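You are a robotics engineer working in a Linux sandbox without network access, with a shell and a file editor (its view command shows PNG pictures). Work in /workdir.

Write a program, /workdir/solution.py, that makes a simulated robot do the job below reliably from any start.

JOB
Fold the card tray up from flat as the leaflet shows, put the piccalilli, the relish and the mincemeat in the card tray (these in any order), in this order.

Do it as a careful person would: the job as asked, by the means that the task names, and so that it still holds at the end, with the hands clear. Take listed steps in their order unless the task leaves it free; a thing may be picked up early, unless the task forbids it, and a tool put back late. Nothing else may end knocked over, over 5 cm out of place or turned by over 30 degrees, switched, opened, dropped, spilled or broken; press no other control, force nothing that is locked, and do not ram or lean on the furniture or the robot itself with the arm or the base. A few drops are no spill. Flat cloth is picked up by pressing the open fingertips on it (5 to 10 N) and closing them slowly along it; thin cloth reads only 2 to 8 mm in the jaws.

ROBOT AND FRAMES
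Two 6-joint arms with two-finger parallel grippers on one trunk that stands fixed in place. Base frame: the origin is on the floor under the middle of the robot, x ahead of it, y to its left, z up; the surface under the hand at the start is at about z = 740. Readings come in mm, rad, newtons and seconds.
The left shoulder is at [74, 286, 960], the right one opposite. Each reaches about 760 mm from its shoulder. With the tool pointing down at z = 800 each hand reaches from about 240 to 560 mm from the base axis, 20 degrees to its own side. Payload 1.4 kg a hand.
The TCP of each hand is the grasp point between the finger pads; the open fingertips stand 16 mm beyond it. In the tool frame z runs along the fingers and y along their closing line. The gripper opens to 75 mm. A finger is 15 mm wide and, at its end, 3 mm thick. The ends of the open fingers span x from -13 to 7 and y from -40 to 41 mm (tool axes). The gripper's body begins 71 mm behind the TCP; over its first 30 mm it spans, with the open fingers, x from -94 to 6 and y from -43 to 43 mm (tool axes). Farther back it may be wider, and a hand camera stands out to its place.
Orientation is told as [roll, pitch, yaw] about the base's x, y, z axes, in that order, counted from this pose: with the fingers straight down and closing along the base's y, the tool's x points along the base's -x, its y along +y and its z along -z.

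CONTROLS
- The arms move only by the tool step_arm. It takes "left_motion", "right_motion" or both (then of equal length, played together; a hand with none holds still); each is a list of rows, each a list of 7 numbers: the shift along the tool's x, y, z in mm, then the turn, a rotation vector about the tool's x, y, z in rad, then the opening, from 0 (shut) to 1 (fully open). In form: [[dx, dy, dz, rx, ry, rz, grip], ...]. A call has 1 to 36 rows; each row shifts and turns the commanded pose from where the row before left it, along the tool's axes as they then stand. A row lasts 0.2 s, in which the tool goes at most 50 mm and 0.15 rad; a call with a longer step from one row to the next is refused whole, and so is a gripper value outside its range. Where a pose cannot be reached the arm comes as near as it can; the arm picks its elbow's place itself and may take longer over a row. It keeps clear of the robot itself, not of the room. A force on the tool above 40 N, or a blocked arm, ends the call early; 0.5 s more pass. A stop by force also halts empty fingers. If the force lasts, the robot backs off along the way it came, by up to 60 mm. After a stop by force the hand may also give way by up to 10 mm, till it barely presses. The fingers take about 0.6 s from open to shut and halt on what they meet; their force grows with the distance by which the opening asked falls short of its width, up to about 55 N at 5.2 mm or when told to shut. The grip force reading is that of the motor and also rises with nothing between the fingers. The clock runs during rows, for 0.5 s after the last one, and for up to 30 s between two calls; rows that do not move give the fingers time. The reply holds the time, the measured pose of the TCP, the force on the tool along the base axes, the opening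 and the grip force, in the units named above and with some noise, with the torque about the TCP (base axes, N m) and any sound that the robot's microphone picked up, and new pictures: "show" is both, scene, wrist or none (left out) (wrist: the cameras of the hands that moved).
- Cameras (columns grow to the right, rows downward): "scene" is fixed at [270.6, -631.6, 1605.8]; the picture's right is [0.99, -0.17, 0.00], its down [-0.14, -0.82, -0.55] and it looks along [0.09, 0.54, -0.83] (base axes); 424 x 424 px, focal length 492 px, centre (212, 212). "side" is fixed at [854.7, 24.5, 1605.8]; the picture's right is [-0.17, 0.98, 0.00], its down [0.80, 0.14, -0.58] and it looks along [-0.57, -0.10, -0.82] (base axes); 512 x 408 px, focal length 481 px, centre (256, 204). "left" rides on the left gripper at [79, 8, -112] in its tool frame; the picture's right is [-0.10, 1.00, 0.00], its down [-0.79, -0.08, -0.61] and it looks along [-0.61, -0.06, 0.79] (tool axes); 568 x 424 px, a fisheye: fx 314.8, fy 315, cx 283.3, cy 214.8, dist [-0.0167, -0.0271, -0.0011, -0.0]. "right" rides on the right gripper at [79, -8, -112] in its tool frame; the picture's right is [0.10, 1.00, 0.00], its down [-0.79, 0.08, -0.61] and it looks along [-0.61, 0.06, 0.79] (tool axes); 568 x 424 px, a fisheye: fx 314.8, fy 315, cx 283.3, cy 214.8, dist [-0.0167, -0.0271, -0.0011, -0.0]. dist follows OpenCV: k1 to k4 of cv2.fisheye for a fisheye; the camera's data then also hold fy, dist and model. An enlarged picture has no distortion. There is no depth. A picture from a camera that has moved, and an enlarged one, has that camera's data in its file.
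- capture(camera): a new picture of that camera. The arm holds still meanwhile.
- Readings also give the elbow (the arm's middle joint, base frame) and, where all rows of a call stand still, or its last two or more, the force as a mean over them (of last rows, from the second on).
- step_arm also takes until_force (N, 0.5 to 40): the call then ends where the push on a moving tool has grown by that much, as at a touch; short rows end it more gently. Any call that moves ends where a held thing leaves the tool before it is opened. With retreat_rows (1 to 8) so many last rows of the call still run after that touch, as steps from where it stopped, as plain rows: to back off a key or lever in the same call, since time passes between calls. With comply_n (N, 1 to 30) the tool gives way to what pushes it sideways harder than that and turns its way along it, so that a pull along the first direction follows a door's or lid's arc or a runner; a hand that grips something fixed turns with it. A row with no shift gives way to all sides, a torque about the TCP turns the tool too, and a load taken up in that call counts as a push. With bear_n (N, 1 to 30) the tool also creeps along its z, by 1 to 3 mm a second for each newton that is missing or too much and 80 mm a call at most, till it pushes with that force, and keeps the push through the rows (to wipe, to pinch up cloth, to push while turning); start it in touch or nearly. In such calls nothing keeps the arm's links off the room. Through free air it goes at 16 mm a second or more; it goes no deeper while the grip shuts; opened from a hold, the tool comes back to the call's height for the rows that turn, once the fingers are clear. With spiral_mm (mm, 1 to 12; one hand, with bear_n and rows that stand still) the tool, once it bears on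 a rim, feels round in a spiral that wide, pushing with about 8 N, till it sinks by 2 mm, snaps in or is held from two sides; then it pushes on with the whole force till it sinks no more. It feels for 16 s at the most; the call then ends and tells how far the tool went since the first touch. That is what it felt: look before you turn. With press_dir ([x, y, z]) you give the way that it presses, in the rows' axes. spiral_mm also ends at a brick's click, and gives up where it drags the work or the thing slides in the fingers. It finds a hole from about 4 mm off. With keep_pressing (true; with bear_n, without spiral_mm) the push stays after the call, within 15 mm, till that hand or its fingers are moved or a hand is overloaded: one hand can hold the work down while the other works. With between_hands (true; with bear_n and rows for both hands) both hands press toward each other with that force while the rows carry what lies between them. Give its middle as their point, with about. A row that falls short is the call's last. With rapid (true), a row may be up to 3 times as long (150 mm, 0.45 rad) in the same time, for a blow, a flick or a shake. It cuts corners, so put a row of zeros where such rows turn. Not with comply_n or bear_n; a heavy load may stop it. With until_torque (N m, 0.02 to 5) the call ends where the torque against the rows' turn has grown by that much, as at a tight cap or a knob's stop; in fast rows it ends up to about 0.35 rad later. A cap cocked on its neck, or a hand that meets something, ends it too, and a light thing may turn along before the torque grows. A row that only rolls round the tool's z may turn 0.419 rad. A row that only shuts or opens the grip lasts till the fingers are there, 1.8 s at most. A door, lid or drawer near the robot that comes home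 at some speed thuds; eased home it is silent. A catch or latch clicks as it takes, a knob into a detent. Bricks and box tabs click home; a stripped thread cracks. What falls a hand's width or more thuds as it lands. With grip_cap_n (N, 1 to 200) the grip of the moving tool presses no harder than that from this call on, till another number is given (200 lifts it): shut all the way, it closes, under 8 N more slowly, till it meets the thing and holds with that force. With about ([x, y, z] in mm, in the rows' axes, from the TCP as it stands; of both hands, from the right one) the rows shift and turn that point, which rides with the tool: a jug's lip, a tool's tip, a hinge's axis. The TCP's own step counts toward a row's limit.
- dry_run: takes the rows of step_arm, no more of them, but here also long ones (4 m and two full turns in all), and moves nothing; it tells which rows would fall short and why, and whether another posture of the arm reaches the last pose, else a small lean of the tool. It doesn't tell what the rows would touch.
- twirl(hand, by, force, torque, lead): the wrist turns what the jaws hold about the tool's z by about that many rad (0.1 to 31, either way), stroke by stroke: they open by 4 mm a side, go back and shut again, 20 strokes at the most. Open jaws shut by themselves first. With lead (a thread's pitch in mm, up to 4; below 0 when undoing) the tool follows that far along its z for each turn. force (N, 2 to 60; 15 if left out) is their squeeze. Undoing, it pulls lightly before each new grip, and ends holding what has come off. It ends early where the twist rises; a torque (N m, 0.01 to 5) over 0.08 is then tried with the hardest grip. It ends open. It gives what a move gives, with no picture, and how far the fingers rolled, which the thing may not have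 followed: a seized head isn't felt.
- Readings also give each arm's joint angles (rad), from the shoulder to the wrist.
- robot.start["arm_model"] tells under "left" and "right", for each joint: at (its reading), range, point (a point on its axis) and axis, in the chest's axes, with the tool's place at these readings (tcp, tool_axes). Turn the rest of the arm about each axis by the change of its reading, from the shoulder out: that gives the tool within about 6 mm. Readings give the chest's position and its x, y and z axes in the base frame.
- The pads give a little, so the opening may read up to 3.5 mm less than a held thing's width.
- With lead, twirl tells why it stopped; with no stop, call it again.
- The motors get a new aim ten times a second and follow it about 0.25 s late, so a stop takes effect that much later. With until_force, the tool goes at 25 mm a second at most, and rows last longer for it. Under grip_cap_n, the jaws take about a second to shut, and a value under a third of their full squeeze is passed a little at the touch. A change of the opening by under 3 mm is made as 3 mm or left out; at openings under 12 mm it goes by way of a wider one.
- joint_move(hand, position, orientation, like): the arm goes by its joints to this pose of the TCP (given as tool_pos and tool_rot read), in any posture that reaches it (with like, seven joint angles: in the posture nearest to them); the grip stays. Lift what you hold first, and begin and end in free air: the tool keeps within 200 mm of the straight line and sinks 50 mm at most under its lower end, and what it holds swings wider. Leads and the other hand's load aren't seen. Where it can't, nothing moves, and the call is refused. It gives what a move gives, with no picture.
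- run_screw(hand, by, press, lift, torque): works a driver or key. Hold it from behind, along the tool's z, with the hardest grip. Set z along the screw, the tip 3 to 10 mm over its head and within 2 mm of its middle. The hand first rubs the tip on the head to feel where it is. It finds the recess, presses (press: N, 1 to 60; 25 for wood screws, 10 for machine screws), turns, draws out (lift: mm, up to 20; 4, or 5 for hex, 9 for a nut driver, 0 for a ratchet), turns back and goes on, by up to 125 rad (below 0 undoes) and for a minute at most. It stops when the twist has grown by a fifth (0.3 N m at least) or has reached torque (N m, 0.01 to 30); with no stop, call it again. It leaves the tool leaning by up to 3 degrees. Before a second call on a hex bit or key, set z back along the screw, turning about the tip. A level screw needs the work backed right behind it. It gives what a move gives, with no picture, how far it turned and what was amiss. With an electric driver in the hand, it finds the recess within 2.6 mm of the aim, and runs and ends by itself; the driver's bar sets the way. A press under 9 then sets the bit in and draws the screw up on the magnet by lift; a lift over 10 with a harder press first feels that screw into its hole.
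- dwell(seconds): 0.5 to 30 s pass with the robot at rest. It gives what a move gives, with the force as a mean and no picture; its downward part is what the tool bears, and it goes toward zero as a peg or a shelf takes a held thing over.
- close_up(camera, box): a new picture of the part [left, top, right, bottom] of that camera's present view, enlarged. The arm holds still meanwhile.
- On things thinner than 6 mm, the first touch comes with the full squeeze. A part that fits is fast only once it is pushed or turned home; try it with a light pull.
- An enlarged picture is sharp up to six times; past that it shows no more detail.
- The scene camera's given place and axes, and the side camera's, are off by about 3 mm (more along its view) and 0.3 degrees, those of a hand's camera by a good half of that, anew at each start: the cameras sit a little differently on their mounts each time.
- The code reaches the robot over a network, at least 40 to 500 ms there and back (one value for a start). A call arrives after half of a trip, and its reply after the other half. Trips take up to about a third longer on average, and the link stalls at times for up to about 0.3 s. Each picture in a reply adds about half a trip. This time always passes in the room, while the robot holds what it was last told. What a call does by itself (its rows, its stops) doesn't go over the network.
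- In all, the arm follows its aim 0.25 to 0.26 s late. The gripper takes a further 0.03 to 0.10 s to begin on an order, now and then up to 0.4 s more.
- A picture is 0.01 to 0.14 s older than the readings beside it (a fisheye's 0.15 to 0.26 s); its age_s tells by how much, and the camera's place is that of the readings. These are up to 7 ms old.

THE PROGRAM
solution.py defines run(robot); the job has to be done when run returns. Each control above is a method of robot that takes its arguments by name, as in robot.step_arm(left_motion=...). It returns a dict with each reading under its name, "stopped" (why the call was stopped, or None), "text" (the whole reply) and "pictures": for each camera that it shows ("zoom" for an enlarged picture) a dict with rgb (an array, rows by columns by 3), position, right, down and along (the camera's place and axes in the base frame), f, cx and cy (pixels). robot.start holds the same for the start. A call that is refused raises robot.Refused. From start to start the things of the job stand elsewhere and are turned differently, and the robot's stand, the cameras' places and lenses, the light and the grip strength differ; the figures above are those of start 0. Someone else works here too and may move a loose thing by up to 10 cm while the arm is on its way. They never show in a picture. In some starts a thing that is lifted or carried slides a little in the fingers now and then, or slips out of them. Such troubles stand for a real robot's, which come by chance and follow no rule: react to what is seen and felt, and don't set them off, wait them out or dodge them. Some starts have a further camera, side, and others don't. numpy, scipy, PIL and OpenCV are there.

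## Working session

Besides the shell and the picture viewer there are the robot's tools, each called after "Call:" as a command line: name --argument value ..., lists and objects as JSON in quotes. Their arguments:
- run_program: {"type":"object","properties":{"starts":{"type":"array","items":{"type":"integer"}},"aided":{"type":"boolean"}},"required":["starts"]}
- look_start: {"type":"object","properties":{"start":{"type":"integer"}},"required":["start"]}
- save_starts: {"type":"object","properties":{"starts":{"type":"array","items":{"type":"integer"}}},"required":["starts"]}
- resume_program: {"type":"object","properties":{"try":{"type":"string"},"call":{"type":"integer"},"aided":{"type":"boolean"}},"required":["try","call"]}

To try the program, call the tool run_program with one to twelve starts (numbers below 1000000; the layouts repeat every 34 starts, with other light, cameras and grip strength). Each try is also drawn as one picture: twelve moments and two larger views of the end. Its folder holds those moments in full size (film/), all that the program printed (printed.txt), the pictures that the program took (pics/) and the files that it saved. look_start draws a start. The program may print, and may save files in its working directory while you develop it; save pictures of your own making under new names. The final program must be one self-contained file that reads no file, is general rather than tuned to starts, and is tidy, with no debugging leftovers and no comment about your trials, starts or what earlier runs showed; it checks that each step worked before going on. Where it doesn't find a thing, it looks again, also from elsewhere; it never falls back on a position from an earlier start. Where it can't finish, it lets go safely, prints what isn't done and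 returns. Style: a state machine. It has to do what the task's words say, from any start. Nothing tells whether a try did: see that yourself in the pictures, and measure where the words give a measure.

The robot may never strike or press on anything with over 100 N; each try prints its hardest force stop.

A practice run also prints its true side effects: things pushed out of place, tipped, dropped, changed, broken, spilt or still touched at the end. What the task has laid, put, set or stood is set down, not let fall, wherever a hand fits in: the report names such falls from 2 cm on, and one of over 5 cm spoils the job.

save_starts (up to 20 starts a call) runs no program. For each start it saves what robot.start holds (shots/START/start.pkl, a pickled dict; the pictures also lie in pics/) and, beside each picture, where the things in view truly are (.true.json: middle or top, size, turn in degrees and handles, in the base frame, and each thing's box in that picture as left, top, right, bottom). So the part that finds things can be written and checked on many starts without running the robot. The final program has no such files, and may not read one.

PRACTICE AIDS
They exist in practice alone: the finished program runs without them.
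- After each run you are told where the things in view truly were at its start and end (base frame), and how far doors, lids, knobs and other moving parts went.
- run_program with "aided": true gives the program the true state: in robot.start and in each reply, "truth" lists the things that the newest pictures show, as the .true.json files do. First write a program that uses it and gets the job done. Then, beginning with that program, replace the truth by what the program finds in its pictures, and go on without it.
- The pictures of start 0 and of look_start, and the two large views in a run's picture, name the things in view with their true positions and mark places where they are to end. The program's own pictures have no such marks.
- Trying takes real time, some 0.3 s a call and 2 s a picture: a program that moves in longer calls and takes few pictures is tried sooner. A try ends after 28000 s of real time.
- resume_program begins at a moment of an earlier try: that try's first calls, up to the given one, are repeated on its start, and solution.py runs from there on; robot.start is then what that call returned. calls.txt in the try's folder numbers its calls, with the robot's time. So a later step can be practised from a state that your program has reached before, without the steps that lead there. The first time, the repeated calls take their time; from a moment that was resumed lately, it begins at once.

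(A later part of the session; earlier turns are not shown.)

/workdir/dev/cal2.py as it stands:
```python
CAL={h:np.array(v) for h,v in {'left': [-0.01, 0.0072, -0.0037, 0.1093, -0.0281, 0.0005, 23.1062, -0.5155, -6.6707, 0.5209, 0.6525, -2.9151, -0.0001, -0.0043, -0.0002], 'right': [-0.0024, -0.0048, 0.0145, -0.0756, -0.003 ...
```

View /workdir/tmp/a.png

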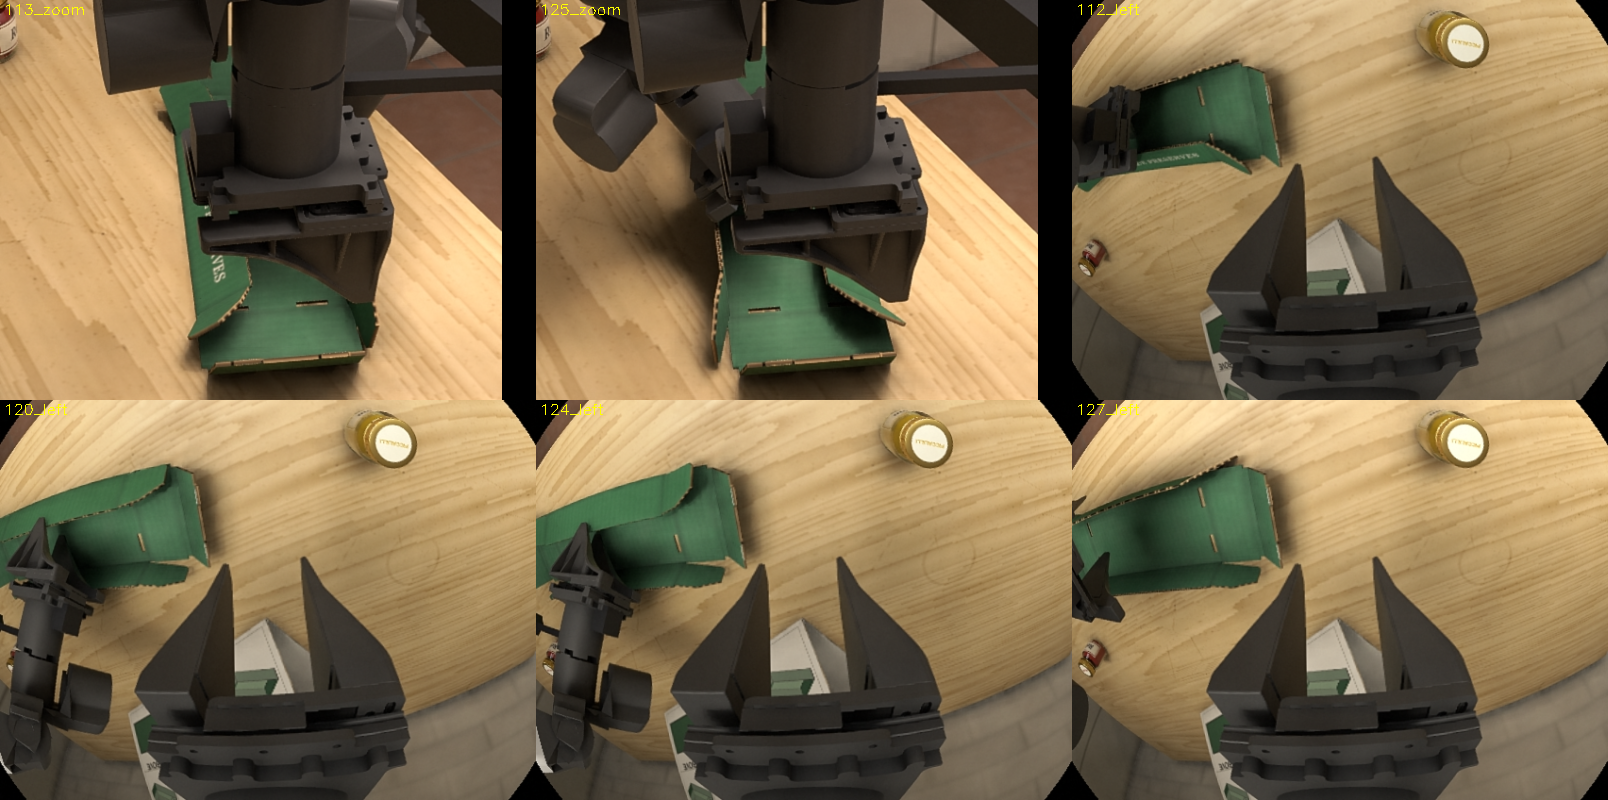

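```bash
cd /workdir; ls dev tmp; ls runs | tail -5
```

```text
dev:
cal16.py
cal2.py
e1.py
e10.py
e11.py
e12.py
e13.py
e14.py
e15.py
e16.py
e17.py
e18.py
e19.py
e2.py
e20.py
e21.py
e22.py
e23.py
e24.py
e25.py
e26.py
e27.py
e28.py
e29.py
e3.py
e30.py
e31.py
e32.py
e33.py
e34.py
e35.py
e36.py
e37.py
e38.py
e39.py
e4.py
e40.py
e41.py
e42.py
e43.py
e5.py
e6.py
e7.py
e8.py
e9.py
k1.py
k10.py
k11.py
k2.py
k3.py
k4.py
k5.py
k6.py
k7.py
k8.py
k9.py
lib.py
lib2.py
lib3.py
lib4.py
vis.py

tmp:
a.png
body.npy
caps.npy
chk.py
comp.py
fing.py
fitc.py
fitc2.py
fitc3.py
geo.py
kin.py
log.sh
m0.png
m1.png
m2.png
mk.sh
mkcal.py
mont.py
p1.py
p2.py
p3.py
p4.py
probe.pkl
r1.py
r2.py
r3.py
r4.py
r5.py
r6.py
r7.py
show.sh
tile.py
tips.py
top.py
066_start2
067_start2
068_start2
069_start2
070_start2
```

```bash
cd /workdir; cat dev/lib4.py dev/k3.py dev/k4.py; cat tmp/mk.sh
```

```text
import numpy as np, cv2, pickle, builtins
from scipy.spatial.transform import Rotation as Rot
np.set_printoptions(precision=1,suppress=True,linewidth=170)
_L=open('log.txt','w')
def print(*a,**k):
    builtins.print(*a,file=_L,flush=True)
REC=[]
R0=np.diag([-1.,1.,-1.])
A=lambda *x:np.array(x,float)
def rv(v): return cv2.Rodrigues(np.array(v,float))[0]
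def rx(d): return rv([np.radians(d),0,0])
def ry(d): return rv([0,np.radians(d),0])
def rz(d): return rv([0,0,np.radians(d)])
def logr(R): return Rot.from_matrix(R).as_rotvec()
def pose(r,h): return np.array(r[h+'_tool_pos'],float),Rot.from_euler('xyz',r[h+'_tool_rot']).as_matrix()@R0
SIDE={'left':1,'right':-1}
LO=np.array([-2.58,-1.536,0.035,-1.536,-1.536,-2.059]);HI=np.array([2.58,2.059,3.054,1.536,1.536,2.059])
FORE=np.hypot(60,245);BEND=np.arctan2(60,245)
def fk(q,h):
    a,b,c=q[1],q[1]+q[2]-BEND,q[1]+q[2]+q[3]
    r=20+264*np.sin(a)+FORE*np.sin(b)+74*np.sin(c); z=960+264*np.cos(a)+FORE*np.cos(b)+74*np.cos(c)
    R=rv([0,0,q[0]])@rv([0,c,0])@rv([q[4],0,0])@rv([0,0,q[5]])
    return A(60+r*np.cos(q[0]),300*SIDE[h]+r*np.sin(q[0]),z)+R@[44,0,166.3],R
def ik(p,R,h):
    w=p-R@[44,0,166.3]-[60,300*SIDE[h],960]; q0=np.arctan2(w[1],w[0]); M=rv([0,0,-q0])@R
    q4=np.arcsin(np.clip(-M[1,2],-1,1)); c=np.arctan2(M[0,2],M[2,2])%(2*np.pi); q5=np.arctan2(M[1,0],M[1,1])
    r=np.hypot(w[0],w[1])-20-74*np.sin(c); z=w[2]-74*np.cos(c); d=np.hypot(r,z)
    e=np.arccos(np.clip((d*d-264**2-FORE**2)/(2*264*FORE),-1,1)); a=np.arctan2(r,z)-np.arctan2(FORE*np.sin(e),264+FORE*np.cos(e))
    q=A(q0,a,e+BEND,c-a-e-BEND,q4,q5)
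    return q,min((q-LO).min(),(HI-q).min(),(264+FORE-d)/100)
def proj(P,c):
    q=(np.asarray(P,float)-np.array(c['position']))@np.array([c['right'],c['down'],c['along']]).T
    if c.get('model')=='fisheye':
        r=np.hypot(q[...,0],q[...,1])+1e-9; t=np.arctan2(r,q[...,2]); k=c['dist']
        d=t*(1+k[0]*t**2+k[1]*t**4+k[2]*t**6+k[3]*t**8)/r
        return np.stack([c['cx']+c['f']*q[...,0]*d,c['cy']+c['fy']*q[...,1]*d],-1)
    return np.stack([c['cx']+c['f']*q[...,0]/q[...,2],c['cy']+c['f']*q[...,1]/q[...,2]],-1)
def mount(h):
    s=SIDE[h]
    return A(79,8*s,-112),Rot.from_matrix([[-0.0975*s,-0.7867,-0.6096],[0.9952,-0.077*s,-0.0597*s],[0,-0.6125,0.7904]]).as_matrix()

KQ=A(300,380,330,10,11,8)*1000
TIP=A(0,0,16); K2=A(1200,1200,1200,100,100,100)*1000; SIG=A(1.5,2,1.5,.15,.15,.1)*1000
def jac(q,h):
    p,R=fk(q,h); J=np.zeros((6,6))
    for i in range(6):
        p1,R1=fk(q+1e-5*np.eye(6)[i],h); J[:,i]=np.r_[p1-p,logr(R1@R.T)]/1e-5
    return J
class W:
    """waypoint: tool point `tip` at p (tray frame), orientation R, opening g mm, force F at tip, torque M (N mm)"""
    def __init__(s,p=None,R=None,g=None,n=1,tip=None,F=None,M=None): s.p,s.R,s.g,s.n,s.tip,s.F,s.M=p,R,g,n,tip,F,M
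def hold(n=2,g=None): return W(n=n,g=g,F='keep')
class B:
    def __init__(s,robot,cal=None,dz=(0,0)):
        s.robot=robot; s.r=robot.start; res=s.r.get('t',1)>0
        if res: s.r=robot.dwell(seconds=.5)
        s.cmd={h:pose(s.r,h) for h in SIDE}; s.dz=dict(zip(SIDE,dz))
        s.g={h:min(75,s.r[h+'_width']) for h in SIDE}; s.truth={}; s.th=cal or {h:np.zeros(15) for h in SIDE}
        s.note(s.r); s.C=A(0,0,740); s.T=np.eye(3); s.cams=dict(robot.start.get('pictures') or {})
        s.goal={h:s.true(h,*s.cmd[h]) for h in SIDE}; s.load={h:np.zeros(6) for h in SIDE}; s.tip={h:TIP for h in SIDE}; s.bq={h:np.zeros(6) for h in SIDE}; s.bn={h:np.zeros(6) for h in SIDE}
        if res:
            for c in('scene','side'): r=robot.capture(camera=c); s.note(r); s.cams.update(r['pictures'])
    def frame(s):
        t=s.truth['card tray']; s.C=A(*t['centre'][:2],740); s.T=rz(t['yaw']%180-90); s.flip=t['yaw']>0
    def note(s,r):
        if 'left_tool_pos' in r: s.r=r
        for x in r.get('truth') or []: s.truth[x['name']]=x
    def torque(s,h):
        q=ik(*pose(s.r,h),h)[0]; J=jac(q,h); return J,-J.T@np.r_[s.r[h+'_wrist_force'],1000*A(*s.r[h+'_wrist_torque'])]
    def force(s,h,tip=None):
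        J,t=s.torque(h); r=pose(s.r,h)[1]@(s.tip[h] if tip is None else tip); G=J[:3].T+J[3:].T@np.cross(r,np.eye(3)).T
        return s.T.T@np.linalg.lstsq(G/SIG[:,None],t/SIG,rcond=None)[0]
    def true(s,h,p,R,dq=0):
        P,Q=fk(ik(p,R,h)[0]+s.th[h][:6]+dq,h); return P+s.th[h][6:9]+[0,0,s.dz[h]],Q
    def read(s,h,P,Q,w,bq=0):
        q,m=ik(P-s.th[h][6:9]-[0,0,s.dz[h]],Q,h); q=q-s.th[h][:6]+bq
        if w.any(): q=q+jac(q,h).T@w*(1/KQ+1/K2)
        m=min(m+.03,(q-LO).min(),(HI-q).min())
        if m<0.0: print('   LIMIT',h,P,np.degrees(q),round(m,2)); raise SystemExit
        return fk(q,h)
    def now(s,h,tip=TIP,goal=False):
        P,Q=s.goal[h] if goal else s.true(h,*pose(s.r,h),-s.torque(h)[1]/K2); return s.T.T@(P+Q@tip-s.C),s.T.T@Q
    def rows(s,h,ways,step):
        p,R=s.cmd[h]; g=s.g[h]; out=[]; P,Q=s.goal[h]; w0=s.load[h]; b0=s.bq[h]
        for w in ways:
            keep=isinstance(w.F,str)
            tip=s.tip[h] if keep else TIP if w.tip is None else A(*w.tip); G=g if w.g is None else w.g; s.tip[h]=tip
            t0=P+Q@tip; t1=t0 if w.p is None else s.C+s.T@A(*w.p); Q1=Q if w.R is None else s.T@w.R; a=logr(Q.T@Q1)
            if keep: w1=w0
            else:
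                F=np.zeros(3) if w.F is None else s.T@A(*w.F); w1=np.r_[F,np.cross(Q1@tip,F)+(0 if w.M is None else s.T@A(*w.M))]
            b1=s.bn[h] if w1.any() else np.zeros(6); e=s.read(h,t1-Q1@tip,Q1,w1,b1)
            n=int(max(w.n,np.ceil(np.linalg.norm(e[0]-p)/step),np.ceil(np.linalg.norm(t1-t0)/step),np.ceil(np.linalg.norm(logr(R.T@e[1]))/.11)))
            for k in range(1,n+1):
                Qk=Q@rv(a*k/n); Pk=t0+(t1-t0)*k/n-Qk@tip; wk=w0+(w1-w0)*k/n; p1,R1=s.read(h,Pk,Qk,wk,b0+(b1-b0)*k/n)
                out.append(([float(x) for x in(*(R.T@(p1-p)),*logr(R.T@R1),np.clip((g+(G-g)*k/n)/75,0,1))],(p1,R1),(Pk,Qk),wk)); p,R=p1,R1
            P,Q,g,w0,b0=Pk,Qk,G,w1,b1; s.bq[h]=b1; s.bn[h]=b1
        return out
    def go(s,left=None,right=None,step=30,tag='',**kw):
        rows={h:s.rows(h,w,step) for h,w in(('left',left),('right',right)) if w}
        n=max(map(len,rows.values()))
        for h,v in rows.items(): v+=[([0,0,0,0,0,0,v[-1][0][6]],*v[-1][1:])]*(n-len(v))
        for i in range(0,n,36):
            r=s.robot.step_arm(**{h+'_motion':[x[0] for x in v[i:i+36]] for h,v in rows.items()},**kw); s.note(r)
            short='out of reach' in r['text']
            if r['stopped'] or short: break
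        for h,v in rows.items():
            _,s.cmd[h],s.goal[h],s.load[h]=v[-1]; s.g[h]=v[-1][0][6]*75
            p,R=s.now(h,s.tip[h]); c,Q=s.now(h,s.tip[h],True)
            if tag or r['stopped']: print(tag,h[0],'p',p,'e',p-c,'ea',np.degrees(logr(R@Q.T)),'F',s.force(h),'w',r[h+'_width'],'gf',r[h+'_grip_force'],(r['stopped'] or '')[:60])
        for h in SIDE:
            if r['stopped'] or (short and h in rows): s.cmd[h]=pose(r,h); s.goal[h]=s.true(h,*s.cmd[h]); s.load[h]=np.zeros(6); s.bq[h]=s.bn[h]=np.zeros(6)
        x=[l[:150] for l in r['text'].split('\n') if not l.startswith(('stops so','t:','left_','right_','chest','left joints','right joints','stopped'))]
        if x: print('  TEXT',x)
        if short: raise SystemExit
        return r
    def fix(s,h,gain=.8):
        P,Q=s.goal[h]; qg=ik(P-s.th[h][6:9]-[0,0,s.dz[h]],Q,h)[0]-s.th[h][:6]; e=qg-ik(*pose(s.r,h),h)[0]+s.torque(h)[1]/K2
        e[:3]=0; e=np.sign(e)*np.maximum(abs(e)-.005,0); s.bn[h]=np.clip(s.bq[h]+gain*e,-.25,.25)
    def touch(s,P,z=3):
        '''P: {hand:(X,Y,R)}'''
        s.go(**{h:[W((X,Y,z+50),R,0),W((X,Y,z+10),n=2),W((X,Y,z),n=5,F=(0,0,-20)),hold()] for h,(X,Y,R) in P.items()})
        for h in P:
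            F=s.r[h+'_wrist_force'][2]; zz=s.now(h)[0][2]; d=z-zz; s.dz[h]+=d; print('touch',h,'z',round(zz,1),'F',F,'dz',round(s.dz[h],1))
            s.goal[h]=(s.goal[h][0]+[0,0,d],s.goal[h][1])
    def state(s,tag=''):
        t=s.truth['card tray']; f={'f':'b','b':'f','l':'r','r':'l'} if s.flip else {}
        print('  ==',tag,' '.join(''.join(f.get(w[0],w[0]) for w in n.split()[2:])+'='+str(round(x['now'])) for n,x in sorted(s.truth.items()) if 'now' in x and abs(x['now'])>.5),np.round(s.T.T@(t['centre']-s.C)),t['yaw'],t['tilt'])
    def see(s,cam,tag=''):
        r=s.robot.capture(camera=cam); s.note(r); s.state(tag); return r
    def zoom(s,cam='side',at=(0,0,20),half=230,tag=''):
        c=s.cams[cam]; P=s.C+s.T@A(*at); m=proj(P,c); w=half*c['f']/np.linalg.norm(P-c['position']); H,W=c['rgb'].shape[:2]
        r=s.robot.close_up(camera=cam,box=[int(max(0,m[0]-w)),int(max(0,m[1]-w)),int(min(W,m[0]+w)),int(min(H,m[1]+w))]); s.note(r); s.state(tag)
        return r
def cs(a): return np.cos(np.radians(a)),np.sin(np.radians(a))
def ang(b,n):
    if b.flip: n=' '.join({'front':'back','back':'front','left':'right','right':'left'}.get(w,w) for w in n.split())
    return b.truth.get('card tray '+n,{'now':74.44})['now']

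def drag(b,x,y,yaw=90,half=95):
    for it in range(3):
        b.frame(); D=b.T.T@(A(x,y,740)-b.C); dy=yaw-90-np.degrees(logr(b.T)[2])
        if np.linalg.norm(D)<9 and abs(dy)<3: break
        p0={h:A(-25,half*s,3) for h,s in SIDE.items()}; p1={h:D+rz(dy)@p0[h] for h in SIDE}; R=b.T.T@R0
        if it==0: b.touch({h:(*p0[h][:2],R) for h in SIDE})
        else: b.go(**{h:[W(p0[h]+[0,0,50],R,0),W(p0[h]+[0,0,7],n=2),W(p0[h],n=3,F=(0,0,-10))] for h in SIDE})
        u={h:(p1[h]-p0[h])/np.linalg.norm(p1[h]-p0[h]) for h in SIDE}
        at=lambda h,n:W(p1[h],rz(dy)@R,n=n,F=4.5*u[h]+[0,0,-10])
        b.go(**{h:[W(p0[h],n=3,F=4*u[h]+[0,0,-10]),at(h,10),hold()] for h in SIDE},tag='dr')
        for h in SIDE: b.fix(h,1)
        b.go(**{h:[at(h,4),hold()] for h in SIDE},tag='dr')
        b.go(**{h:[W(n=3),W(p1[h]+[0,0,70],n=3)] for h in SIDE})
        b.see('right','dragged')
    b.frame()
NAME={1:'back wall',-1:'front wall'}
def Mw(a,a0=0,k=11): return k*max(0,min(a-a0,a-.65*max(0,a-15.5)))
END={1:'left',-1:'right'}
def shift(b): return np.round(b.T.T@(b.truth['card tray']['centre']-b.C)),b.truth['card tray']['yaw'],b.truth['card tray']['tilt']
def chain(b,e): return [ang(b,END[e]+' '+n) for n in('outer wall','wall top','inner wall')]
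def tipof(c):
    t=np.cumsum(c); return A(113.3,0)+sum(l*A(*cs(a)) for l,a in zip((48,6.8,46.1),t))
def cap(b,h='left'): b.note(b.robot.capture(camera=h))
def other(h): return 'left' if h=='right' else 'right'
def land(b,P,need=9):
    '''P {hand:(p,R,g,tip)} -> measured tip'''
    d={h:9 for h in P}; w=lambda h,dz,n:W(A(*P[h][0])+[0,0,dz],P[h][1],P[h][2],n,P[h][3])
    b.go(**{h:[w(h,35,1),w(h,10,2),w(h,-d[h],4),hold()] for h in P})
    for i in range(4):
        T=[h for h in P if -b.force(h)[2]<need]
        if not T: break
        for h in T: d[h]+=3
        b.go(**{h:[w(h,-d[h],2),hold(1)] for h in T})
    o={h:b.now(h,b.tip[h])[0] for h in P}; print('land',*[(h[0],o[h],d[h],round(b.force(h)[2])) for h in P]); return o
def lean(e,th,lam=0): return rx(e*(th-90))@ry(lam)@R0
def hpose(e,th,lam=0,ov=27,c=(0,.5,.5),g=0,n=3,F=None,M=None,out=0):
    """pinch of the inner wall at total angle th"""
    t=np.cumsum(c)*th; p=A(113.3,1.5)+48*A(*cs(t[0]))+6.8*A(*cs(t[1]))+(46.1-ov+out)*A(*cs(th))
    return W(A(-(ov-out)*np.tan(np.radians(lam))*.5,e*p[0],p[1]),lean(e,th,lam),g,n,None,F,M)
def raise_end(b,e,H=11,top=125):
    b.frame(); h=END[e]; o=other(h); w=42; tip=A(1,e*w/2,16)
    def wk(u,z,ph,F=None,n=3): return W((0,e*u,z),rx(e*ph)@R0,w,n,tip,None if F is None else (0,e*F[0],F[1]))
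    def ho(z,F=None,n=3): return W((*p[:2],z),R0,0,n,None,F)
    L=land(b,{h:((0,e*221,0),rx(-6*e)@R0,w,tip),o:((0,-e*85,3),R0,0,TIP)}); p,q=L[o],L[h]; z0=q[2]
    b.go(**{h:[wk(e*q[1],z0,-6,(0,-6),2),wk(214,z0,-6,(-H,-6),5),hold()],o:[ho(p[2],(0,0,-20),2),ho(p[2],(0,e*H*.5,-20),5),hold()]},tag='push')
    du=e*b.now(h,tip)[0][1]-214.2
    if du<-12: raise SystemExit
    for z in (6,13,21,29,37,44):
        th=np.degrees(np.arcsin(min(.95,z/55))); u=tipof([0,th*.45,th*.55])[0]+du
        b.go(**{h:[wk(u,z0+z,min(th-7,20),(-H,2-H*np.tan(np.radians(min(th,35)))*.8)),hold(1)]})
    cap(b,h); c1=chain(b,e); print('z',z,c1,tipof(c1),b.now(h,tip)[0],b.force(h),*shift(b))
    b.go(**{h:[wk(180+du,z0+44,8,(-8,-4)),wk(172+du,z0+36,0,(-8,-5)),wk(170+du,z0+26,0,(-8,-5)),hold(1)]}); cap(b,h); c1=chain(b,e); print('low',c1,tipof(c1),b.now(h,tip)[0],b.force(h),*shift(b))
    def hp(*a,**k): w=hpose(e,*a,**k); w.p[1]+=e*du; return w
    b.go(**{h:[hp(90,n=6,F=(0,0,-6),M=(e*260,0,0)),hold(3)],o:[ho(p[2],(0,0,-12),6)]},tag='pinch'); cap(b,h); print('pinch',chain(b,e),*shift(b))
    b.go(**{o:[ho(p[2],None,2),ho(60),W((0,-e*200,150))]})
    b.go(**{h:[hp(top,n=6,F=(0,0,-10),M=(e*400,0,0)),hold(2)]},tag='over'); cap(b,h); print('over',chain(b,e),*shift(b))
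    b.go(**{h:[hp(62,n=8),hold(1),hp(62,g=40),hold(2),hp(62,g=40,out=60)]}); cap(b,h); print('rel',chain(b,e),*shift(b))
#!/bin/bash
cd /workdir; cat dev/lib4.py dev/cal2.py dev/k3.py dev/k4.py "$@" > solution.py; python3 -m py_compile solution.py
```

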